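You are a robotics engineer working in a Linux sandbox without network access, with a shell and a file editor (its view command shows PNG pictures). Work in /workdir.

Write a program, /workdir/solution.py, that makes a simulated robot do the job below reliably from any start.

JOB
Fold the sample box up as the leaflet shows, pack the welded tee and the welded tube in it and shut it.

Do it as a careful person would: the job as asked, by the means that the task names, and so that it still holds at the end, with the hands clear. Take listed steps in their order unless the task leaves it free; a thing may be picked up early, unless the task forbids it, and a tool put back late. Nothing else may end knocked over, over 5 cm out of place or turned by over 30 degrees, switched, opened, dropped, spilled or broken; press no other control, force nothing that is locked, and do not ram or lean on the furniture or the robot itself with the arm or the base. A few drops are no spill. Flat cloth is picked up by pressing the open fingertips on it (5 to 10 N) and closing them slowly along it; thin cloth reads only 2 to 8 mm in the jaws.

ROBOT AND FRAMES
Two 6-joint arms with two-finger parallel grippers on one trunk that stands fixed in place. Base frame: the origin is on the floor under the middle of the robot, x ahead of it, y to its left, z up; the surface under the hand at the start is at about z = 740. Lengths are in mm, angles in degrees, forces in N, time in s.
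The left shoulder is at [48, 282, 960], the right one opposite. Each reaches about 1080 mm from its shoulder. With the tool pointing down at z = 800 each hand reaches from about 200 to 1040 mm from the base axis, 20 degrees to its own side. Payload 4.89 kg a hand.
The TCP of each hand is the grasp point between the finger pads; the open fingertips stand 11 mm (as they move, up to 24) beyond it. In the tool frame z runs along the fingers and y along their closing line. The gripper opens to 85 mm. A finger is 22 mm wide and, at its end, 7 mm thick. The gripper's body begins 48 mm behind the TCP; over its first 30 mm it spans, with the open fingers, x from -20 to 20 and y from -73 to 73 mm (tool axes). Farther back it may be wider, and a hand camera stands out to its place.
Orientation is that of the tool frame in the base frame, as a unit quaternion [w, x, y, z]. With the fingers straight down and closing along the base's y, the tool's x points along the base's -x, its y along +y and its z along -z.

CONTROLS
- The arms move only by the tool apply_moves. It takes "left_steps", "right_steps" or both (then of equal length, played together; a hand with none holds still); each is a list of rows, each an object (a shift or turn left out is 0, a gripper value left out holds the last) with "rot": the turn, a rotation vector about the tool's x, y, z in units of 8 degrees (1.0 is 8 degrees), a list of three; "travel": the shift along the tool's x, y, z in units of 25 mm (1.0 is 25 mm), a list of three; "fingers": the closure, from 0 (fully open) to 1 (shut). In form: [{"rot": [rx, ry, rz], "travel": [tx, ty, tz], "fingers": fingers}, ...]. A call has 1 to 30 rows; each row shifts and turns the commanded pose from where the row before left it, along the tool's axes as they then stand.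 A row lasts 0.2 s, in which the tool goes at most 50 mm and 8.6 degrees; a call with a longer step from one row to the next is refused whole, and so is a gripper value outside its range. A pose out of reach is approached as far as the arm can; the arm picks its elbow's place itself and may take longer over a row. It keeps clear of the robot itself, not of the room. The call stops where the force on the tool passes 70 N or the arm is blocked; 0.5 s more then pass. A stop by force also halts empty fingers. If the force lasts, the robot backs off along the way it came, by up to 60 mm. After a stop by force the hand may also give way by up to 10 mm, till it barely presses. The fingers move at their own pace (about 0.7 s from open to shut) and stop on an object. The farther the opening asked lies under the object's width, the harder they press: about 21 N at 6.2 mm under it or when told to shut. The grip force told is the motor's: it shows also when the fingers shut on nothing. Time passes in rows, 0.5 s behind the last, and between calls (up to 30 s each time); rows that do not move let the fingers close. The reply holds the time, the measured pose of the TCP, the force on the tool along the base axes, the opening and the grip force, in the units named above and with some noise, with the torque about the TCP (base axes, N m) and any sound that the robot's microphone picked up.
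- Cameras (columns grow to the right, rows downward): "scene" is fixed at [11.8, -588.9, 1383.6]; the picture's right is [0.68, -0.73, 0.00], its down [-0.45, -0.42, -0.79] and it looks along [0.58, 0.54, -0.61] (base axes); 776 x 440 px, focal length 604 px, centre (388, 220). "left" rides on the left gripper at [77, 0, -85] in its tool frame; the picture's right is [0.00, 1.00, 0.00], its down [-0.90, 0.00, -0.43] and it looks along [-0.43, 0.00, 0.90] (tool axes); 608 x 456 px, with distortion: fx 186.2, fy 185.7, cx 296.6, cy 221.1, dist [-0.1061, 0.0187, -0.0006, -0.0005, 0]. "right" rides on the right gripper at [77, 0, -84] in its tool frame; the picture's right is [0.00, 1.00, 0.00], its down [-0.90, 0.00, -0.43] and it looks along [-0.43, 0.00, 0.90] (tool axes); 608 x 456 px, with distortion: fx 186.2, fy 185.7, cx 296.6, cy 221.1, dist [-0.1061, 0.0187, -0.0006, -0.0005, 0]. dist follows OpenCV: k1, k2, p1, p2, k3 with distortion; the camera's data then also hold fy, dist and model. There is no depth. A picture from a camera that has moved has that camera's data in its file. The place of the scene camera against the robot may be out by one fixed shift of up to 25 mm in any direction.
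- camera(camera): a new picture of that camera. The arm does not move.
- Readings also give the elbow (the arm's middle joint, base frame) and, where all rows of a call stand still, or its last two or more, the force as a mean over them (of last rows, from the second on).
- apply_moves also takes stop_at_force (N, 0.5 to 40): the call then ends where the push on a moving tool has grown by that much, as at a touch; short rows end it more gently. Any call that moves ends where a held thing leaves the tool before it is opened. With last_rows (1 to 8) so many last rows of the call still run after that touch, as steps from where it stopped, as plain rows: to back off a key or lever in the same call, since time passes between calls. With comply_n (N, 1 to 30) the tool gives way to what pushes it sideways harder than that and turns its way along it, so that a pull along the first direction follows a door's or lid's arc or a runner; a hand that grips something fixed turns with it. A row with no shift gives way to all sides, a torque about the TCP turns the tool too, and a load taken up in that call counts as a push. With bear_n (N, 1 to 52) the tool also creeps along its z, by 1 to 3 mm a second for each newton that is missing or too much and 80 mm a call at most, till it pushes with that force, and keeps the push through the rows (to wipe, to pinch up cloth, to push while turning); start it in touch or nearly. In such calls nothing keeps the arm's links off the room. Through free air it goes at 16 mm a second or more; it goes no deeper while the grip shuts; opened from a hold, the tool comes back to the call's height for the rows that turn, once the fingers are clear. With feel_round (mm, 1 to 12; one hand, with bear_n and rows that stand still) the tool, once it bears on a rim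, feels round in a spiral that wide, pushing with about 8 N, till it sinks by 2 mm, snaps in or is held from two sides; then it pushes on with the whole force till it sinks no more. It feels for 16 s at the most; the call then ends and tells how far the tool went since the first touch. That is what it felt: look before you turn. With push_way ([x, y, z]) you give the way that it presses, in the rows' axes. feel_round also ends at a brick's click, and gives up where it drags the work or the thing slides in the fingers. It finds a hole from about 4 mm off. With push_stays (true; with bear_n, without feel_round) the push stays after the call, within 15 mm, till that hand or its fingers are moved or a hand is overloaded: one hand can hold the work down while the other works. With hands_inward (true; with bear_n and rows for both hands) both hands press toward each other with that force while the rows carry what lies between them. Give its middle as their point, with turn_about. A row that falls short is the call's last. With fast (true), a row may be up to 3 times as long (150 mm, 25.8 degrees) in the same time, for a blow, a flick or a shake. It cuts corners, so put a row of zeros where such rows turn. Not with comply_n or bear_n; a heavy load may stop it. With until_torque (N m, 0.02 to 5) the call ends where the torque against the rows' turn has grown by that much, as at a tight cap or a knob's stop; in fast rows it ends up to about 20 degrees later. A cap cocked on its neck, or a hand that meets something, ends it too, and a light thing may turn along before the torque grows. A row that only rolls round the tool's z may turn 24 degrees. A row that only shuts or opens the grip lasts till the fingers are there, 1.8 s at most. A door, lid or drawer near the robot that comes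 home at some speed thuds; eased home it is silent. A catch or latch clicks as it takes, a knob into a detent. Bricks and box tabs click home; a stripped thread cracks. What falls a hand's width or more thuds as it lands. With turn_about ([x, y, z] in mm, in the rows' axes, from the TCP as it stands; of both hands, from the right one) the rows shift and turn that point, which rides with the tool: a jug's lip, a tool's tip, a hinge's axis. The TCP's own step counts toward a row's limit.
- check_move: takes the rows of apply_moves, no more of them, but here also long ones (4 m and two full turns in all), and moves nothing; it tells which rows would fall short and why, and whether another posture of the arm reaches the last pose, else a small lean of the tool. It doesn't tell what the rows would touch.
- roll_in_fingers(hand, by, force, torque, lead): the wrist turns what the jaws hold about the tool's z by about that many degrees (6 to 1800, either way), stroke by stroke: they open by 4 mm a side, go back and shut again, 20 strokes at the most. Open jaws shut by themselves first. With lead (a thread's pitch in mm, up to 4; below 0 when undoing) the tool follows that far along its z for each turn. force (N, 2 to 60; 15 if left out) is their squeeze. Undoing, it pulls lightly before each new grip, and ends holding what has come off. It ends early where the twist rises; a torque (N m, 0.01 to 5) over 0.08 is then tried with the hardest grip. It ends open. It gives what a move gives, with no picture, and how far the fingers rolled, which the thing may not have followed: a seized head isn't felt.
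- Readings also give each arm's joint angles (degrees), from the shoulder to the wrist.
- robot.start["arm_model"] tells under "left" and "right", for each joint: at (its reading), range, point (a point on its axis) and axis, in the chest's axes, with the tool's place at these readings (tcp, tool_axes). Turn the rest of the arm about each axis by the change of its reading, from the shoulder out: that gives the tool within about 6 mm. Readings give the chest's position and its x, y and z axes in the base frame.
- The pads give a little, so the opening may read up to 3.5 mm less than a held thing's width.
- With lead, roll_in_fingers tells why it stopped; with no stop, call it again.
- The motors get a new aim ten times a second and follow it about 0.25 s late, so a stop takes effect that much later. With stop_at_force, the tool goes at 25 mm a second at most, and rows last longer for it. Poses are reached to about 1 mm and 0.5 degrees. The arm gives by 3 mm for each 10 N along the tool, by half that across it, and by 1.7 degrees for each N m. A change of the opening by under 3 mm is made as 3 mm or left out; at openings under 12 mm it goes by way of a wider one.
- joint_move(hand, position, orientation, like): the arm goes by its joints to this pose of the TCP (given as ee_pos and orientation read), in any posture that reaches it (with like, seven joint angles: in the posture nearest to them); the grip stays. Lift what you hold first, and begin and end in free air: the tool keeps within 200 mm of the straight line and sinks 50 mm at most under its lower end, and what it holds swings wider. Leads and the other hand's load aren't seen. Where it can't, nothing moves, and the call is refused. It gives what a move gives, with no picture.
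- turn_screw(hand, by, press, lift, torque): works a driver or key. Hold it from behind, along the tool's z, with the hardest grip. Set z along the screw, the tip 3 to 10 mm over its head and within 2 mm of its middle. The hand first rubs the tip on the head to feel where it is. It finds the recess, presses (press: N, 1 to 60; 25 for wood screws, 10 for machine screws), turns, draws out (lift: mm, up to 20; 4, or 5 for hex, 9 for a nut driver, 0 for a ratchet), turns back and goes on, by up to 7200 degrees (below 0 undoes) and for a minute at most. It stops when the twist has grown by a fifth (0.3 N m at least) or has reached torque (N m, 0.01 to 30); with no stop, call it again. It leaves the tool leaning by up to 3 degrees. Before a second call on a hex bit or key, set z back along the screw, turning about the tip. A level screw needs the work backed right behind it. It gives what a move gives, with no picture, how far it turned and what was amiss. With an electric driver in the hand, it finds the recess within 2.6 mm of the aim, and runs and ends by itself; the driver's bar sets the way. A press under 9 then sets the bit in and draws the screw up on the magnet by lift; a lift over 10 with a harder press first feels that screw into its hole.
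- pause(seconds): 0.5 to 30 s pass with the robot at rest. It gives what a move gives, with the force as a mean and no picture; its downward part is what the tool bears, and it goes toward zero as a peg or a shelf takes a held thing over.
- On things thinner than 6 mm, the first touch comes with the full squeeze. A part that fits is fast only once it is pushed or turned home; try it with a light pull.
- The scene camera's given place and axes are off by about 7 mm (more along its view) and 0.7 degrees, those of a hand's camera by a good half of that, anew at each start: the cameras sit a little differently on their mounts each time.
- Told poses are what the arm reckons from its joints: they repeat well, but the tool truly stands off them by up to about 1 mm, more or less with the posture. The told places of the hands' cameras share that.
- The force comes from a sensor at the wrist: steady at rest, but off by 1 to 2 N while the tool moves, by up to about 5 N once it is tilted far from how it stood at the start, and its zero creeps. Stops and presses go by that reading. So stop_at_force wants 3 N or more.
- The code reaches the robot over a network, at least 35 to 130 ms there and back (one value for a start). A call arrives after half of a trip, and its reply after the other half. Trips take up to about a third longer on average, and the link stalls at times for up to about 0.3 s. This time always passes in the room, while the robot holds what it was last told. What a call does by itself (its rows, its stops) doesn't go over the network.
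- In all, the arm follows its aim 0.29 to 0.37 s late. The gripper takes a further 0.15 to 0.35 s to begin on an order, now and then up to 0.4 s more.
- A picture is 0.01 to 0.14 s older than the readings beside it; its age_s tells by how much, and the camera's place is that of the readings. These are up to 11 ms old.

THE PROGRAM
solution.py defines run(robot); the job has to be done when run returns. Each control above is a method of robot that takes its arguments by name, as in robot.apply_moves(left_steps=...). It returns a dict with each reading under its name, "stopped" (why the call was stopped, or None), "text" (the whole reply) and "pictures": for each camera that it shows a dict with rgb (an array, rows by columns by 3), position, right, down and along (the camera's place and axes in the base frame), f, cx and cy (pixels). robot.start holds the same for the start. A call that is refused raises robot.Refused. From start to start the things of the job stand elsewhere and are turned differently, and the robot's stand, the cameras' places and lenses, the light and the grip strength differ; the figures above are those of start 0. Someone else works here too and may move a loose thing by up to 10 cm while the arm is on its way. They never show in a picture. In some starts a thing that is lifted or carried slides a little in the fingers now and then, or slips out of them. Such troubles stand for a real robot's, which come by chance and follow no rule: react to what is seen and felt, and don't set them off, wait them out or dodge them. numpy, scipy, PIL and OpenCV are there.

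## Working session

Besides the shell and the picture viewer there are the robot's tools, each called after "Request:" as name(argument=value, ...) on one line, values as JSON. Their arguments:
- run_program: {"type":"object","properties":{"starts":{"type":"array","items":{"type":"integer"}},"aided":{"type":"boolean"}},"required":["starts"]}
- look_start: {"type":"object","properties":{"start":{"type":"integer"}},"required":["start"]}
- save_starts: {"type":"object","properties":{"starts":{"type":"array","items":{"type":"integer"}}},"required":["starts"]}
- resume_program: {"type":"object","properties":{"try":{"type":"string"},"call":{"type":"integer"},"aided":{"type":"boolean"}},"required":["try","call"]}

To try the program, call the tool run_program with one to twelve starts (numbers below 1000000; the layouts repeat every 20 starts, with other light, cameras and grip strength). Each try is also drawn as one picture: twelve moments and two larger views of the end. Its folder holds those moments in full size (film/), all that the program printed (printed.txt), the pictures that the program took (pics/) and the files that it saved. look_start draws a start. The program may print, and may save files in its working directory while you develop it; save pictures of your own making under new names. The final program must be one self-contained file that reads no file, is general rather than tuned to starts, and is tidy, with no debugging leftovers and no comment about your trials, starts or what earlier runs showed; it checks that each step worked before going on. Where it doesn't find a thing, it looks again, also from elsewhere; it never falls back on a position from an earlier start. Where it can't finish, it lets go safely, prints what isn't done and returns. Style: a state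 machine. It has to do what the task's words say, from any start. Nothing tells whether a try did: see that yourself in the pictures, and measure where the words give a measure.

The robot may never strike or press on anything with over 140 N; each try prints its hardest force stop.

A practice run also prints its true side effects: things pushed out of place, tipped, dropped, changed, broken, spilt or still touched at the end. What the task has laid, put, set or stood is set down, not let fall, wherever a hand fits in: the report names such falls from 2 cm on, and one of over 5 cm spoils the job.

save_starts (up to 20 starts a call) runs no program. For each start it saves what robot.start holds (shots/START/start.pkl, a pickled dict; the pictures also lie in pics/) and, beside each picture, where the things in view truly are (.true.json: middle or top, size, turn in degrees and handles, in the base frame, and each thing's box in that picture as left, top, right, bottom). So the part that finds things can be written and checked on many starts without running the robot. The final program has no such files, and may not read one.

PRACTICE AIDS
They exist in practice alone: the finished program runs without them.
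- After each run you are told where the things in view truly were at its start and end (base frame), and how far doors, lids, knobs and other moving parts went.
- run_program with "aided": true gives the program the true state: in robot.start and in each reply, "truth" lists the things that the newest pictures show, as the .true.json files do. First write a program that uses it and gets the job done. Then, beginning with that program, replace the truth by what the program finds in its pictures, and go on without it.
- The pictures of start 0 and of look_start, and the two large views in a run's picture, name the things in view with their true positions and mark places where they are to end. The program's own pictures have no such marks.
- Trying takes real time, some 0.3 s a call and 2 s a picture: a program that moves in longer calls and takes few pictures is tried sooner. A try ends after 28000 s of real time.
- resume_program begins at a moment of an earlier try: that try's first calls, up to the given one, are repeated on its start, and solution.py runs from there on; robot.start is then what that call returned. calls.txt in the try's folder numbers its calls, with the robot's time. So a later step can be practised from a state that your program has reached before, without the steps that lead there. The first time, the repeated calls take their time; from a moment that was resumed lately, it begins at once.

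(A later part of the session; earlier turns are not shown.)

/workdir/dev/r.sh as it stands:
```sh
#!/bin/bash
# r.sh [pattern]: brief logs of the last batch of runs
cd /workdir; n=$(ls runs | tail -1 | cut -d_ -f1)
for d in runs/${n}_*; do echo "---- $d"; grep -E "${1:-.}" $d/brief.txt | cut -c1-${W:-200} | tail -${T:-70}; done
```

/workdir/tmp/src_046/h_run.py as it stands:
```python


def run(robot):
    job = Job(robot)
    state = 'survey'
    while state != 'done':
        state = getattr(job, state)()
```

Request:
run_program(starts=[33,27,61,85], aided=true)

```text
start 33: the program ran to its end; ended at 1181 s after 479 calls; force stops 0; side effects: none; picture: runs/048_start33/film.png
truly, at the start (base frame, mm): sample box middle [442.0, -124.0, 741.0], turned 21.0 degrees; welded tee middle [348.0, -379.0, 750.0], turned 144.0 degrees; sample box inside top [441.0, -123.0, 743.0], turned 21.0 degrees; welded tube middle [345.0, 311.0, 750.0], turned -29.0 degrees; sample box inner wall middle [501.0, -275.0, 741.0], turned to 0.0 degrees (shut 90.0, open 0.0); sample box right lid wing middle [464.0, 110.0, 741.0], turned to 0.0 degrees (shut 90.0, open 0.0); sample box wall top middle [491.0, -249.0, 741.0], turned to -0.0 degrees (shut 90.0, open 0.0); sample box front wall middle [481.0, -223.0, 741.0], turned to -0.0 degrees (shut 90.0, open 0.0); sample box right back ear middle [512.0, 16.0, 741.0], turned to 0.0 degrees (shut 90.0, open 0.0); sample box left front ear middle [373.0, -267.0, 741.0], turned to -0.0 degrees (shut 90.0, open 0.0); sample box lid middle [367.0, 69.0, 741.0], turned to 0.0 degrees (shut 90.0, open 0.0); sample box right front ear middle [589.0, -182.0, 741.0], turned to -0.0 degrees (shut 90.0,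 open 0.0); leaflet middle [716.0, -145.0, 873.0], turned -87.0 degrees; sample box lid flap middle [332.0, 159.0, 741.0], turned to 0.0 degrees (shut 90.0, open 0.0); sample box back wall middle [403.0, -25.0, 741.0], turned to -0.0 degrees (shut 90.0, open 0.0); sample box right side middle [550.0, -82.0, 741.0], turned to 0.0 degrees (shut 90.0, open 0.0)
truly, at the end (base frame, mm): sample box inside top [425.0, -38.0, 743.0], turned -2.0 degrees; sample box wall top middle [422.0, -118.0, 791.0], turned to 90.1 degrees (shut 90.0, open 0.0); sample box front wall middle [422.0, -121.0, 766.0], turned to 89.4 degrees (shut 90.0, open 0.0); sample box inner wall middle [422.0, -114.0, 766.0], turned to 89.0 degrees (shut 90.0, open 0.0); sample box lid flap middle [422.0, -110.0, 766.0], turned to 85.8 degrees (shut 90.0, open 0.0); sample box lid middle [425.0, -33.0, 789.0], turned to 93.9 degrees (shut 90.0, open 0.0); sample box right side middle [517.0, -43.0, 766.0], turned to 89.5 degrees (shut 90.0, open 0.0); sample box left lid wing middle [342.0, -32.0, 770.0], turned to 102.4 degrees (shut 90.0, open 0.0); sample box left side middle [333.0, -36.0, 766.0], turned to 89.5 degrees (shut 90.0, open 0.0); sample box back wall middle [428.0, 43.0, 766.0], turned to 87.6 degrees (shut 90.0, open 0.0); leaflet middle [719.0, -146.0, 873.0], turned -87.0 degrees; yellow plug middle [443.0, 577.0, 748.0], turned -90.0 degrees
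truly, parts that move: sample box inner wall turns from 90 (shut) to 0 (open) degrees: 0 at the start, -4.1 to 108.6 on the way, 89 at the end; sample box right lid wing turns from 90 (shut) to 0 (open) degrees: 0 at the start, 0 to 172 on the way, 102.5 at the end; sample box wall top turns from 90 (shut) to 0 (open) degrees: -0 at the start, -0 to 98.4 on the way, 90.1 at the end; sample box front wall turns from 90 (shut) to 0 (open) degrees: -0 at the start, -0.2 to 90.6 on the way, 89.4 at the end; sample box right back ear turns from 90 (shut) to 0 (open) degrees: 0 at the start, -68 to 155.3 on the way, 89.4 at the end; sample box left front ear turns from 90 (shut) to 0 (open) degrees: -0 at the start, -65.4 to 158.8 on the way, 89.6 at the end; sample box lid turns from 90 (shut) to 0 (open) degrees: 0 at the start, -0.3 to 93.9 on the way, 93.9 at the end; sample box right front ear turns from 90 (shut) to 0 (open) degrees: -0 at the start, -68.1 to 157.8 on the way, 89.6 at the end
Could not pack the tee and the tube: the right hand was stopped (stopped in row 4 (right hand): the held thing left the tool; the commanded pose is now the measured one).
The box is folded, packed and shut.

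start 27: the program ran to its end; ended at 1149 s after 465 calls; force stops 0; side effects: none; picture: runs/048_start27/film.png
truly, at the start (base frame, mm): sample box middle [576.0, -132.0, 741.0], turned 7.0 degrees; welded tee middle [535.0, -410.0, 750.0], turned 77.0 degrees; sample box inside top [576.0, -130.0, 743.0], turned 7.0 degrees; welded tube middle [510.0, 354.0, 750.0], turned -9.0 degrees; sample box lid flap middle [537.0, 170.0, 741.0], turned to 0.0 degrees (shut 90.0, open 0.0); sample box lid middle [549.0, 74.0, 741.0], turned to 0.0 degrees (shut 90.0, open 0.0); sample box right lid wing middle [654.0, 90.0, 741.0], turned to 0.0 degrees (shut 90.0, open 0.0); sample box left lid wing middle [444.0, 64.0, 741.0], turned to 0.0 degrees (shut 90.0, open 0.0); sample box back wall middle [562.0, -26.0, 741.0], turned to -0.0 degrees (shut 90.0, open 0.0); sample box right back ear middle [677.0, -12.0, 741.0], turned to 0.0 degrees (shut 90.0, open 0.0); sample box left back ear middle [447.0, -42.0, 741.0], turned to 0.0 degrees (shut 90.0, open 0.0); sample box inner wall middle [596.0, -292.0, 741.0], turned to 0.0 degrees (shut 90.0, open 0.0); sample box wall top middle [593.0, -265.0, 741.0], turned to -0.0 degrees (shut 90.0, open 0.0); sample box front wall middle [589.0, -237.0, 741.0], turned to -0.0 degrees (shut 90.0, open 0.0); sample box left front ear middle [474.0, -253.0, 741.0], turned to -0.0 degrees (shut 90.0, open 0.0); leaflet middle [821.0, -49.0, 873.0], turned -89.0 degrees
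truly, at the end (base frame, mm): sample box middle [526.0, -40.0, 741.0], turned -2.0 degrees; sample box inside top [526.0, -38.0, 743.0], turned -2.0 degrees; sample box wall top middle [524.0, -118.0, 791.0], turned to 89.3 degrees (shut 90.0, open 0.0); sample box front wall middle [524.0, -122.0, 766.0], turned to 89.4 degrees (shut 90.0, open 0.0); sample box inner wall middle [524.0, -114.0, 766.0], turned to 89.9 degrees (shut 90.0, open 0.0); sample box lid flap middle [524.0, -110.0, 767.0], turned to 85.9 degrees (shut 90.0, open 0.0); sample box lid middle [526.0, -33.0, 789.0], turned to 93.8 degrees (shut 90.0, open 0.0); sample box right side middle [618.0, -43.0, 766.0], turned to 89.5 degrees (shut 90.0, open 0.0); sample box left lid wing middle [444.0, -33.0, 770.0], turned to 102.6 degrees (shut 90.0, open 0.0); sample box left side middle [435.0, -37.0, 766.0], turned to 89.5 degrees (shut 90.0, open 0.0); sample box back wall middle [529.0, 43.0, 766.0], turned to 87.6 degrees (shut 90.0, open 0.0); leaflet middle [821.0, -49.0, 873.0], turned -89.0 degrees; yellow plug middle [543.0, 577.0, 748.0], turned -90.0 degrees
truly, parts that move: sample box lid flap turns from 90 (shut) to 0 (open) degrees: 0 at the start, -3.9 to 98.3 on the way, 85.9 at the end; sample box lid turns from 90 (shut) to 0 (open) degrees: 0 at the start, -0.3 to 93.8 on the way, 93.8 at the end; sample box right lid wing turns from 90 (shut) to 0 (open) degrees: 0 at the start, -0.4 to 172 on the way, 102.6 at the end; sample box left lid wing turns from 90 (shut) to 0 (open) degrees: 0 at the start, 0 to 172 on the way, 102.6 at the end; sample box back wall turns from 90 (shut) to 0 (open) degrees: -0 at the start, -0 to 90.5 on the way, 87.6 at the end; sample box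 right back ear turns from 90 (shut) to 0 (open) degrees: 0 at the start, -65.7 to 156.2 on the way, 89.4 at the end; sample box left back ear turns from 90 (shut) to 0 (open) degrees: 0 at the start, -68.4 to 157.2 on the way, 89.4 at the end; sample box inner wall turns from 90 (shut) to 0 (open) degrees: 0 at the start, -4.5 to 108.9 on the way, 89.9 at the end
The box is folded, packed and shut.

start 61: the program ran to its end; ended at 1084 s after 441 calls; force stops 0; side effects: none; picture: runs/048_start61/film.png
truly, at the start (base frame, mm): sample box middle [491.0, 70.0, 741.0], turned 0.0 degrees; welded tee middle [471.0, -298.0, 750.0], turned 55.0 degrees; sample box inside top [491.0, 72.0, 743.0], turned 0.0 degrees; welded tube middle [393.0, 436.0, 750.0], turned -96.0 degrees; sample box right lid wing middle [596.0, 281.0, 741.0], turned to 0.0 degrees (shut 90.0, open 0.0); sample box lid flap middle [489.0, 374.0, 741.0], turned to 0.0 degrees (shut 90.0, open 0.0); sample box lid middle [490.0, 278.0, 741.0], turned to 0.0 degrees (shut 90.0, open 0.0); sample box right back ear middle [606.0, 177.0, 741.0], turned to 0.0 degrees (shut 90.0, open 0.0); sample box inner wall middle [492.0, -91.0, 741.0], turned to 0.0 degrees (shut 90.0, open 0.0); sample box wall top middle [492.0, -64.0, 741.0], turned to -0.0 degrees (shut 90.0, open 0.0); sample box back wall middle [490.0, 177.0, 741.0], turned to -0.0 degrees (shut 90.0, open 0.0); sample box right front ear middle [608.0, -36.0, 741.0], turned to -0.0 degrees (shut 90.0, open 0.0); sample box front wall middle [492.0, -36.0, 741.0], turned to -0.0 degrees (shut 90.0, open 0.0); sample box left lid wing middle [384.0, 280.0, 741.0], turned to 0.0 degrees (shut 90.0,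 open 0.0); leaflet middle [762.0, 90.0, 873.0], turned -91.0 degrees; sample box left front ear middle [376.0, -38.0, 741.0], turned to -0.0 degrees (shut 90.0, open 0.0)
truly, at the end (base frame, mm): sample box inside top [475.0, 6.0, 743.0], turned -1.0 degrees; sample box wall top middle [473.0, -74.0, 791.0], turned to 88.6 degrees (shut 90.0, open 0.0); sample box front wall middle [473.0, -78.0, 766.0], turned to 89.4 degrees (shut 90.0, open 0.0); sample box inner wall middle [473.0, -70.0, 767.0], turned to 90.6 degrees (shut 90.0, open 0.0); sample box lid flap middle [473.0, -66.0, 767.0], turned to 86.0 degrees (shut 90.0, open 0.0); sample box lid middle [475.0, 11.0, 789.0], turned to 93.7 degrees (shut 90.0, open 0.0); sample box right side middle [567.0, 2.0, 766.0], turned to 89.5 degrees (shut 90.0, open 0.0); sample box left lid wing middle [392.0, 10.0, 770.0], turned to 102.5 degrees (shut 90.0, open 0.0); sample box left side middle [383.0, 6.0, 766.0], turned to 89.6 degrees (shut 90.0, open 0.0); sample box back wall middle [477.0, 87.0, 766.0], turned to 87.6 degrees (shut 90.0, open 0.0); leaflet middle [762.0, 90.0, 873.0], turned -91.0 degrees
truly, parts that move: sample box right lid wing turns from 90 (shut) to 0 (open) degrees: 0 at the start, 0 to 172 on the way, 102.3 at the end; sample box lid flap turns from 90 (shut) to 0 (open) degrees: 0 at the start, -2.6 to 98.3 on the way, 86 at the end; sample box lid turns from 90 (shut) to 0 (open) degrees: 0 at the start, -0.3 to 93.7 on the way, 93.7 at the end; sample box right back ear turns from 90 (shut) to 0 (open) degrees: 0 at the start, -66 to 156.4 on the way, 89.4 at the end; sample box inner wall turns from 90 (shut) to 0 (open) degrees: 0 at the start, -2.8 to 108.8 on the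 way, 90.6 at the end; sample box wall top turns from 90 (shut) to 0 (open) degrees: -0 at the start, -0 to 98 on the way, 88.6 at the end; sample box back wall turns from 90 (shut) to 0 (open) degrees: -0 at the start, -0 to 90.5 on the way, 87.6 at the end; sample box right front ear turns from 90 (shut) to 0 (open) degrees: -0 at the start, -66 to 156.4 on the way, 89.6 at the end
The box is folded, packed and shut.

start 85: the program ran to its end; ended at 1094 s after 449 calls; force stops 0; side effects: none; picture: runs/048_start85/film.png
truly, at the start (base frame, mm): sample box middle [491.0, -98.0, 741.0], turned 26.0 degrees; welded tee middle [601.0, -388.0, 750.0], turned 39.0 degrees; sample box inside top [490.0, -97.0, 743.0], turned 26.0 degrees; welded tube middle [509.0, 312.0, 750.0], turned 152.0 degrees; sample box right lid wing middle [493.0, 137.0, 741.0], turned to 0.0 degrees (shut 90.0, open 0.0); sample box right back ear middle [549.0, 48.0, 741.0], turned to 0.0 degrees (shut 90.0, open 0.0); sample box lid middle [400.0, 88.0, 741.0], turned to 0.0 degrees (shut 90.0, open 0.0); sample box lid flap middle [357.0, 175.0, 741.0], turned to 0.0 degrees (shut 90.0, open 0.0); sample box wall top middle [550.0, -219.0, 741.0], turned to -0.0 degrees (shut 90.0, open 0.0); sample box inner wall middle [562.0, -243.0, 741.0], turned to -0.0 degrees (shut 90.0, open 0.0); sample box front wall middle [538.0, -194.0, 741.0], turned to -0.0 degrees (shut 90.0, open 0.0); sample box left front ear middle [434.0, -246.0, 741.0], turned to -0.0 degrees (shut 90.0, open 0.0); sample box back wall middle [444.0, -3.0, 741.0], turned to -0.0 degrees (shut 90.0, open 0.0); sample box left side middle [387.0, -149.0, 741.0], turned to 0.0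 degrees (shut 90.0, open 0.0); sample box right side middle [595.0, -47.0, 741.0], turned to 0.0 degrees (shut 90.0, open 0.0); sample box right front ear middle [642.0, -144.0, 741.0], turned to -0.0 degrees (shut 90.0, open 0.0)
truly, at the end (base frame, mm): sample box inside top [526.0, -40.0, 743.0], turned -1.0 degrees; sample box wall top middle [525.0, -120.0, 791.0], turned to 88.3 degrees (shut 90.0, open 0.0); sample box front wall middle [525.0, -124.0, 766.0], turned to 89.4 degrees (shut 90.0, open 0.0); sample box inner wall middle [525.0, -116.0, 767.0], turned to 90.9 degrees (shut 90.0, open 0.0); sample box lid flap middle [525.0, -112.0, 766.0], turned to 85.7 degrees (shut 90.0, open 0.0); sample box lid middle [526.0, -35.0, 788.0], turned to 94.0 degrees (shut 90.0, open 0.0); sample box right side middle [618.0, -43.0, 766.0], turned to 89.5 degrees (shut 90.0, open 0.0); sample box left lid wing middle [443.0, -36.0, 770.0], turned to 102.5 degrees (shut 90.0, open 0.0); sample box left side middle [434.0, -41.0, 766.0], turned to 89.5 degrees (shut 90.0, open 0.0); sample box back wall middle [527.0, 41.0, 766.0], turned to 87.6 degrees (shut 90.0, open 0.0); leaflet middle [822.0, -89.0, 873.0], turned -91.0 degrees; yellow plug middle [543.0, 576.0, 748.0], turned -90.0 degrees
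truly, parts that move: sample box right lid wing turns from 90 (shut) to 0 (open) degrees: 0 at the start, 0 to 172 on the way, 102.5 at the end; sample box right back ear turns from 90 (shut) to 0 (open) degrees: 0 at the start, -64.8 to 157.9 on the way, 89.4 at the end; sample box lid turns from 90 (shut) to 0 (open) degrees: 0 at the start, -0.3 to 94 on the way, 94 at the end; sample box lid flap turns from 90 (shut) to 0 (open) degrees: 0 at the start, -3.5 to 99.6 on the way, 85.7 at the end; sample box wall top turns from 90 (shut) to 0 (open) degrees: -0 at the start, -0 to 97.3 on the way, 88.3 at the end; sample box inner wall turns from 90 (shut) to 0 (open) degrees: -0 at the start, -1.8 to 109 on the way, 90.9 at the end; sample box front wall turns from 90 (shut) to 0 (open) degrees: -0 at the start, -0.3 to 90.6 on the way, 89.4 at the end; sample box left front ear turns from 90 (shut) to 0 (open) degrees: -0 at the start, -70.2 to 157.7 on the way, 89.6 at the end
The box is folded, packed and shut.
```

```bash
cd /workdir; W=170 dev/r.sh "TROUBLE|FAIL|^end|Error|line|force on|look FB.*wing"
```

```text
---- runs/048_start27
#353 873s look FB q0.80 524,-39/-1.8 x+0.3 y+0.1 yaw+0.2 back=44(45) lid=37(37) flap=6(6) wing-=105(103)
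#385 961s look FB q0.85 525,-39/-1.8 x+0.1 y+0.2 yaw+0.2 back=43(43) lid=36(36) flap=4(4) wing+=102(103)
end #465 1149s x=526 y=-40 yaw=-2 side-=90 side+=90 front=89 back=88 top=89 inner=90 lid=94 flap=86 wing-=103 wing+=103 fe-=90 fe+=90 be-=89 be+=89
---- runs/048_start33
#347 877s look FB q0.68 424,-38/-2.5 x-0.4 y+0.3 yaw-0.5 back=45(46) lid=37(36) flap=1(4) wing-=104(103)
#379 963s look FB q0.81 424,-38/-2.4 x-1.2 y+0.2 yaw-0.4 back=44(45) lid=35(35) flap=5(4) wing+=100(103)
#422 TROUBLE the right hand was stopped (stopped in row 4 (right hand): the held thing left the tool; the commanded pose is now the measured one)
end #479 1181s x=425 y=-40 yaw=-2 side-=90 side+=90 front=89 back=88 top=90 inner=89 lid=94 flap=86 wing-=102 wing+=102 fe-=90 fe+=90 be-=89 be+=89
---- runs/048_start61
#331 825s look FB q0.86 471,6/-1.2 x-1.1 y-0.2 yaw-0.2 back=46(46) lid=36(36) flap=5(5) wing-=102(103)
#363 906s look FB q0.86 472,5/-1.1 x-1.3 y-0.6 yaw-0.1 back=45(44) lid=34(35) flap=4(5) wing+=101(103)
end #441 1083s x=475 y=4 yaw=-1 side-=90 side+=90 front=89 back=88 top=89 inner=91 lid=94 flap=86 wing-=102 wing+=102 fe-=90 fe+=90 be-=89 be+=89
---- runs/048_start85
#335 826s look FB q0.82 525,-39/-0.8 x+0.1 y+1.1 yaw-0.8 back=45(45) lid=34(34) flap=2(5) wing-=104(103)
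#367 908s look FB q0.83 526,-40/-0.6 x-0.4 y+0.8 yaw-0.6 back=43(43) lid=33(33) flap=4(6) wing+=102(103)
end #449 1094s x=526 y=-42 yaw=-1 side-=90 side+=90 front=89 back=88 top=88 inner=91 lid=94 flap=86 wing-=102 wing+=102 fe-=90 fe+=90 be-=89 be+=89
```

```bash
cd /workdir; ls; ls runs | tail -8; wc -l src/*.py; cat dev/b.sh; cat dev/r.sh
```

```text
__pycache__
dev
pics
runs
shots
solution.py
src
start0
tmp
047_start27
047_start33
047_start51
047_start56
048_start27
048_start33
048_start61
048_start85
   63 src/a_base.py
  132 src/b_view.py
  225 src/c_blank.py
   52 src/d_parts.py
  135 src/e_hand.py
  331 src/f_folds.py
  371 src/g_job.py
   33 src/h_run.py
 1342 total
#!/bin/bash
# b.sh            -> tidy solution; b.sh dbg ['python line'] -> with the spy
cd /workdir; cat src/*.py > solution.py
if [ -n "$1" ]; then echo -e "\n$2" >> solution.py; cat dev/spy.py >> solution.py; fi
python3 -m py_compile solution.py
#!/bin/bash
# r.sh [pattern]: brief logs of the last batch of runs
cd /workdir; n=$(ls runs | tail -1 | cut -d_ -f1)
for d in runs/${n}_*; do echo "---- $d"; grep -E "${1:-.}" $d/brief.txt | cut -c1-${W:-200} | tail -${T:-70}; done
```

```bash
cd /workdir; cat src/g_job.py src/h_run.py
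```

```text
# ---------------------------------------------------------------------------------------------- the job

class Job:
    """The states of the job. Each looks, does what is left of its step, checks it, and returns the next state."""

    def __init__(self, robot):
        self.robot = robot
        self.left, self.right = Hand(robot, 'left'), Hand(robot, 'right')
        self.front = self.back = None   # the hands again, by the end of the box that they work from
        self.holder = None              # the hand that pins the box down
        self.box = None
        self.station = None             # the place on the table where the box is folded
        self.unsure = ()                # the creases that the last fold may have changed
        self.parts = {}

    # ---- looking

    def lid_raised(self):
        return 'back' in self.unsure

    def go_to_post(self, hand, y=150, z=170):
        """Takes a hand to where it looks at the box from its own end, above all that stands on the table."""
        if hand is self.back and self.lid_raised():
            y, z = y + 150, 260
        hand.hop(self.station.pose([35, y if hand is self.back else -y, z], width=85))

    def look(self, hand):
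        """Measures the box anew. With the lid raised it takes both hands' cameras to see all of it."""
        hands = [hand]
        if self.lid_raised():
            self.unpin()
            hands = [self.front, self.back]
        for y, z in ((150, 170), (110, 250), (220, 250)):
            for hand in hands:
                self.go_to_post(hand, y, z)
            views = [hand.view() for hand in hands]
            if self.box.measure(views, self.unsure):
                return views[0]
        raise Trouble('the box does not look as it should')

    def note_parts(self, view, least=0.85):
        seen = {name: part for name, part in find_parts(view, self.station).items() if part.match > least}
        self.parts.update(seen)
        return seen

    def find_part(self, hand, name):
        """Looks for a part where it was last seen or held, then from around there."""
        last = self.station.local(self.parts[name].middle())
        limit = self.station.local(self.box.at(-10 * Y))[1] if self.lid_raised() else np.inf
        for shift in ((0, 0, 130), (-40, -90, 190), (40, 90, 190)):
            x, y, z = last + shift
            hand.hop(self.station.pose([np.clip(x, -30, 70), min(y, limit), z], width=85))
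            seen = find_parts(hand.view(), self.station)
            if name in seen:
                self.parts[name] = seen[name]
                return seen[name]
        raise Trouble(f'the {name} is not to be seen')

    def calibrate(self, hand):
        """Learns how a hand's camera sits, from pictures of the flat blank from several sides; returns some of them."""
        middle, views = self.box.at([0, 60, 0]), []
        for bearing, x, y in ((0, 30, 110), (-70, -10, 0), (70, -10, 0), (0, 30, -30)):
            camera = rotation(UP * bearing * hand.side) @ -X
            hand.fly(tool_pose(middle + [x, y * hand.side, 170], camera=camera, width=85))
            views.append(hand.view())
        hand.fly(tool_pose(np.array([middle[0] + 30, 350 * hand.side, TABLE + 260]), width=85))
        hand.mount[:] = 0
        self.box.search(views)
        if self.box.refine(views, POSE, hand.mount) < 0.9:
            hand.mount[:] = 0
            raise Trouble('the pictures of the blank do not agree')
        return [views[0], views[3], hand.view()]

    # ---- keeping the box still

    def place(self):
        """Brings the box to the station: squarely to the table first, so that it stays clear of the leaflet."""
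        box, station = self.box, self.station
        strict = min(box.state['side+'], box.state['side-']) < 60
        shift, angle = station.at([0, 0, 0]) - box.at([0, 0, 0]), station.state['yaw'] - box.state['yaw']
        if abs(angle) > (3 if strict else 8) and box.height('flap') < 8:
            self.go_to_post(self.back, 260)
            swing(self.front, self.back, box, angle)
            box.state['yaw'] += angle
            self.go_to_post(self.back)
        elif abs(shift[0]) > (5 if strict else 20) or abs(shift[1]) > (20 if strict else 35):
            self.go_to_post(self.back, 250, 260)
            slide(self.front, box, shift)
            box.state.update(x=station.state['x'], y=station.state['y'])
        else:
            return False
        return True

    def get_ready(self):
        """Parks any part that lies in the way, and has the box at the station."""
        self.unpin()
        for _ in range(14):
            self.note_parts(self.look(self.front))
            if not (self.park_a_part() or self.place()):
                return
        raise Trouble('the box does not get to its place')

    def pin(self, holder, point, force=40):
        """Has one hand hold the box down at the station, and the other look at it."""
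        self.get_ready()
        worker = self.back if holder is self.front else self.front
        if holder is self.back:
            self.look(holder)
        self.go_to_post(worker)
        aim = self.box.at(point)
        hold(holder, self.box, np.array(point, float), 30 if holder is self.front else -30, force)
        self.holder = holder
        if not self.lid_raised():
            self.look(worker)
        if np.linalg.norm(self.box.at(point) - aim) > 8:
            raise Trouble('the box was not where the fingers came down')

    def unpin(self):
        if self.holder:
            release(self.holder)
            self.go_to_post(self.holder)
            self.holder = None

    def fold(self, hand, expected, action, *arguments):
        """Works on some creases, which should come to about the expected angles, and measures them."""
        self.unsure = tuple(expected)
        action(hand, self.box, *arguments)
        self.box.state.update(expected)
        self.look(hand)

    def require(self, crease, low, high=120):
        if not low <= self.box.state[crease] <= high:
            raise Trouble(f'the crease of the {crease.rstrip("+-")} stands at {self.box.state[crease]:.0f} degrees')

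    def lift(self, hand, panel, expected, *arguments):
        """Gets a panel's edge far enough off the table for a finger to pass under it."""
        if self.box.height(panel) < 15:
            self.fold(hand, expected, scoop, *arguments)
        if self.box.height(panel) < 13:
            raise Trouble(f'the edge of the {panel.rstrip("+-")} did not come off the table')

    # ---- moving the parts

    def pick(self, hand, name):
        """Takes a part across its middle and lifts it a little; returns how far above its base it is held."""
        part = self.parts[name]
        along = rotation(UP * part.state['yaw'])[:, 0]
        camera = along * np.sign(along @ [-1, 0.5 * np.sign(part.state['y']), 0])
        depth = 8 if self.box.covers(part.middle()) else 6

        def pose(z):
            return tool_pose(part.middle() + UP * z, camera=camera)

        hand.fly(pose(110), pose(40), width=56)
        if hand.touch(pose(depth), step=5):
            raise Trouble(f'the fingers came down on something at the {name}')
        if not 1.2 < hand.grip(0) < 42:
            raise Trouble(f'the {name} is not between the fingers')
        hand.carrying = True
        hand.move(pose(depth + 26))
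        return depth

    def carry(self, hand, name, route, landing):
        """Takes the held part along a route and sets it down by touch."""
        try:
            hand.move(*route, step=16)
            if not hand.touch(landing, force=4):
                raise Trouble(f'the {name} found nothing to stand on')
        finally:
            self.parts[name].state.update(x=hand.p[0], y=hand.p[1])
        hand.carrying = False
        hand.grip(hand.opening() + 14)
        hand.fly(hand.shifted(UP * 110))

    def in_the_way(self, points):
        """Whether any of these points is where the blank or the hands have to go, or on the lid's side."""
        x, y, _ = self.station.local(points).T
        if np.any((y > -210) | (abs(x) < 28) & (y > -295)):
            return True
        x, y, _ = self.box.local(points).T
        return bool(np.any((abs(x) < 165) & (y > -210)))

    def free_spot(self, hand):
        """A bare place on the table beyond the front end, within a hand's reach; else the middle of the blank."""
        self.go_to_post(self.front, 280)
        chart = TableMap([self.front.view()])
        around = np.array([[x, y, 0] for x in range(-54, 55, 6) for y in range(-36, 37, 6)])
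        for y, x in itertools.product(range(-260, -500, -15), (90, -90, 60, -60, 0, 130)):
            spot = self.station.at([x, y, 0])
            if hand.reaches(spot) and chart.bare(spot + around) and not self.in_the_way(spot + around):
                return spot
        if hand is self.front:
            raise Trouble('there is no room to park a part')
        return self.box.at([0, 0, 0])

    def park_a_part(self):
        """Moves one part out of the way of the folding; tells whether there was one to move."""
        names = [name for name, part in self.parts.items() if self.in_the_way(part.corners().reshape(-1, 3))]
        if not names or self.box.state['front'] > 80:
            return False
        name = min(names, key=lambda name: self.station.local(self.parts[name].middle())[1])
        hand, other = (self.front, self.back)[::1 if self.front.reaches(self.parts[name].middle()) else -1]
        self.go_to_post(self.back, 330 if hand is self.back else 560, 260)
        spot = self.free_spot(hand)
        if other is self.front:
            self.go_to_post(other, 560, 260)
        self.find_part(hand, name)
        depth = self.pick(hand, name)
        inward = np.array([min(hand.p[0], self.station.state['x'] + 90), *hand.p[1:]])
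        above = self.station.pose(self.station.local(spot) + UP * (depth + 26))
        self.carry(hand, name, [(inward, hand.R), (inward, above[1]), above], (above[0] - UP * 34, above[1]))
        self.go_to_post(hand, 330, 260)
        self.find_part(self.front, name)
        return True

    def is_packed(self, name):
        x, y, _ = self.box.local(self.parts[name].corners().reshape(-1, 3)).T
        return abs(x).max() < 95 and abs(y).max() < 82

    def back_off(self):
        """Frees both hands after a setback, the one that holds the box last."""
        for hand in sorted((self.left, self.right), key=lambda hand: hand is self.holder):
            try:
                hand.retreat()
            except (Trouble, self.robot.Refused) as trouble:
                print(f'While drawing back: {trouble}.')
        self.holder = None

    # ---- the states

    def survey(self):
        hands = self.left, self.right
        for hand in hands:
            hand.fly(hand.shifted(UP * max(TABLE + 320 - hand.p[2], 0)), width=85)
        for x, y in ((500, 300), (420, 160), (560, 450)):
            for hand in hands:
                hand.fly(tool_pose(np.array([x, y * hand.side, TABLE + 300]), width=85))
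            views = [hand.view() for hand in hands]
            self.box = find_blank(views + [View(self.robot.camera(camera='scene')['pictures']['scene'], np.zeros(6))])
            if self.box:
                break
        else:
            raise Trouble('the blank is not to be seen')
        for hand in hands:
            hand.fly(tool_pose(np.array([500, 350 * hand.side, TABLE + 300]), width=85))
        views += self.calibrate(self.left) + self.calibrate(self.right)
        lid_side = self.box.lid_side
        self.front, self.back = hands[::-lid_side]
        y = np.clip(self.box.state['y'] * lid_side, -30, 0) * lid_side
        edge, yaw = TableMap(views).front_edge(y)
        self.station = Box(edge + INSET, y, yaw, lid_side)
        seen = [part for view in views for part in find_parts(view, self.station).values()]
        self.parts = {part.name: part for part in sorted(seen, key=lambda part: part.match)}
        for y, hand in itertools.product((300, 520), hands):
            if len(self.parts) < len(SHAPES):
                self.go_to_post(hand, y)
                self.note_parts(hand.view(), 0.65)
        if len(self.parts) < len(SHAPES):
            raise Trouble('the tee and the tube are not both to be seen')
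        return 'clear'

    def clear(self):
        self.get_ready()
        return 'sides'

    def sides(self):
        for s, mark in ((-1, '-'), (1, '+')):
            side = 'side' + mark
            if not 78 < self.box.state[side] < 112:
                self.pin(self.front, [-13 * s, -35, CARD])
                self.lift(self.back, side, {side: 22}, np.array([140 * s, 10, 0]), s * X, 49, 32, Y)
                self.fold(self.back, {side: 94, 'front ear' + mark: -38, 'back ear' + mark: -38}, bend_side, s)
                self.require(side, 78, 112)
        return 'back_ears'

    def ears(self, hand, end, sy):
        for s, mark in ((1, '+'), (-1, '-')):
            ear = f'{end} ear{mark}'
            if self.box.state[ear] < 40:
                self.fold(hand, {ear: 84, 'side' + mark: 86}, bend_ear, s, sy)
                self.require(ear, 40)
                self.box.state[ear] = 84

    def back_ears(self):
        self.pin(self.front, [0, -5, CARD], 20)
        self.ears(self.back, 'back', 1)
        return 'front_ears'

    def front_ears(self):
        self.pin(self.back, [0, 25, CARD])
        self.ears(self.front, 'front', -1)
        return 'front_wall'

    def front_wall(self):
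        if not self.holder:
            self.pin(self.back, [0, 25, CARD])
        if self.box.state['front'] < 38:
            self.lift(self.front, 'inner', {'top': 14, 'inner': 8}, np.array([0, -184, 0]), -Y, 51, 37)
            self.fold(self.front, {'front': 50, 'top': 16, 'inner': 2}, raise_front)
            self.require('front', 38)
        return 'inner_wall'

    def inner_wall(self):
        if not self.holder:
            self.pin(self.back, [0, 25, CARD])
        locked = {'front': 89.5, 'top': 88, 'inner': 91.5}
        crease_front(self.front, self.box)
        roll_front(self.front, self.box)
        self.fold(self.front, locked, seat_front)
        self.require('front', 80)
        if self.box.height('inner') > 62:
            raise Trouble('the inner wall has come up again')
        self.box.state.update(locked | dict.fromkeys(('side+', 'side-', 'front ear+', 'front ear-'), 89.5))
        self.unsure = ()
        return 'back_wall'

    def back_wall(self):
        self.pin(self.front, [0, -30, CARD])
        self.lift(self.back, 'flap', {'lid': 6, 'flap': 11}, np.array([0, 323.6, 0]), Y, 193, 104)
        self.fold(self.back, {'back': 48, 'lid': 36, 'flap': 5}, raise_back)
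        self.require('back', 30)
        self.require('lid', 20)
        return 'wings'

    def wings(self):
        for s, wing in ((-1, 'wing-'), (1, 'wing+')):
            if self.box.state[wing] < 80:
                self.pin(self.front, [0, -30, CARD])
                back, lid, flap = self.box.lid_angles()
                self.fold(self.back, {wing: 103, 'back': back - 3, 'lid': lid, 'flap': flap}, bend_wing, s)
                self.require(wing, 80, 150)
                self.box.state[wing] = 103
                self.unsure = 'back', 'lid', 'flap'
        return 'flap'

    def flap(self):
        if self.box.state['flap'] < 35:
            self.pin(self.front, [0, -30, CARD])
            self.fold(self.back, {'flap': 53, 'back': 37, 'lid': 30}, bend_flap)
            self.require('flap', 35)
        return 'pack'

    def pack(self):
        hand, box = self.front, self.box
        for name, other in (('tee', 'tube'), ('tube', 'tee')):
            self.look(hand)
            self.find_part(hand, name)
            if not self.is_packed(name):
                y = -25 if self.is_packed(other) and box.local(self.parts[other].middle())[1] > 0 else 28
                depth = self.pick(hand, name)
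                route = [box.pose([0, -150, depth + 26]), box.pose([0, -135, depth + 64]), box.pose([0, y, depth + 64])]
                self.carry(hand, name, route, box.pose([0, y, depth - 5]))
        self.look(hand)
        for name in self.parts:
            self.find_part(hand, name)
            if not self.is_packed(name):
                raise Trouble(f'the {name} is not in the box')
        return 'shut'

    def is_shut(self):
        return self.box.state['back'] > 80 and self.box.height('lid') < 66

    def shut(self):
        self.look(self.front)
        if not self.is_shut():
            self.fold(self.front, {'back': 88, 'lid': 94, 'flap': 86}, shut_lid, self.back)
        if not self.is_shut():
            raise Trouble('the lid does not stay down')
        return 'done'


STATES = {
    'survey': 'find the blank and the parts',
    'clear': 'make room for the folding',
    'sides': 'stand the side walls up',
    'back_ears': 'turn the back ears in',
    'front_ears': 'turn the front ears in',
    'front_wall': 'stand the front wall up',
    'inner_wall': 'roll the inner wall over and lock it',
    'back_wall': 'stand the back wall and the lid up',
    'wings': "bend the lid's wings in",
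    'flap': "bend the lid's flap in",
    'pack': 'pack the tee and the tube',
    'shut': 'shut the lid',
}
TRIES = 6


def run(robot):
    job, state, visits = Job(robot), 'survey', collections.Counter()
    while state != 'done' and visits[state] < TRIES:
        visits[state] += 1
        try:
            state = getattr(job, state)()
        except (Trouble, robot.Refused) as trouble:
            print(f'Could not {STATES[state]}: {trouble}.')
            job.back_off()
    if state == 'done':
        print('The box is folded, packed and shut.')
    else:
        job.back_off()
        print('Not done: ' + '; '.join(list(STATES.values())[list(STATES).index(state):]) + '.')
```

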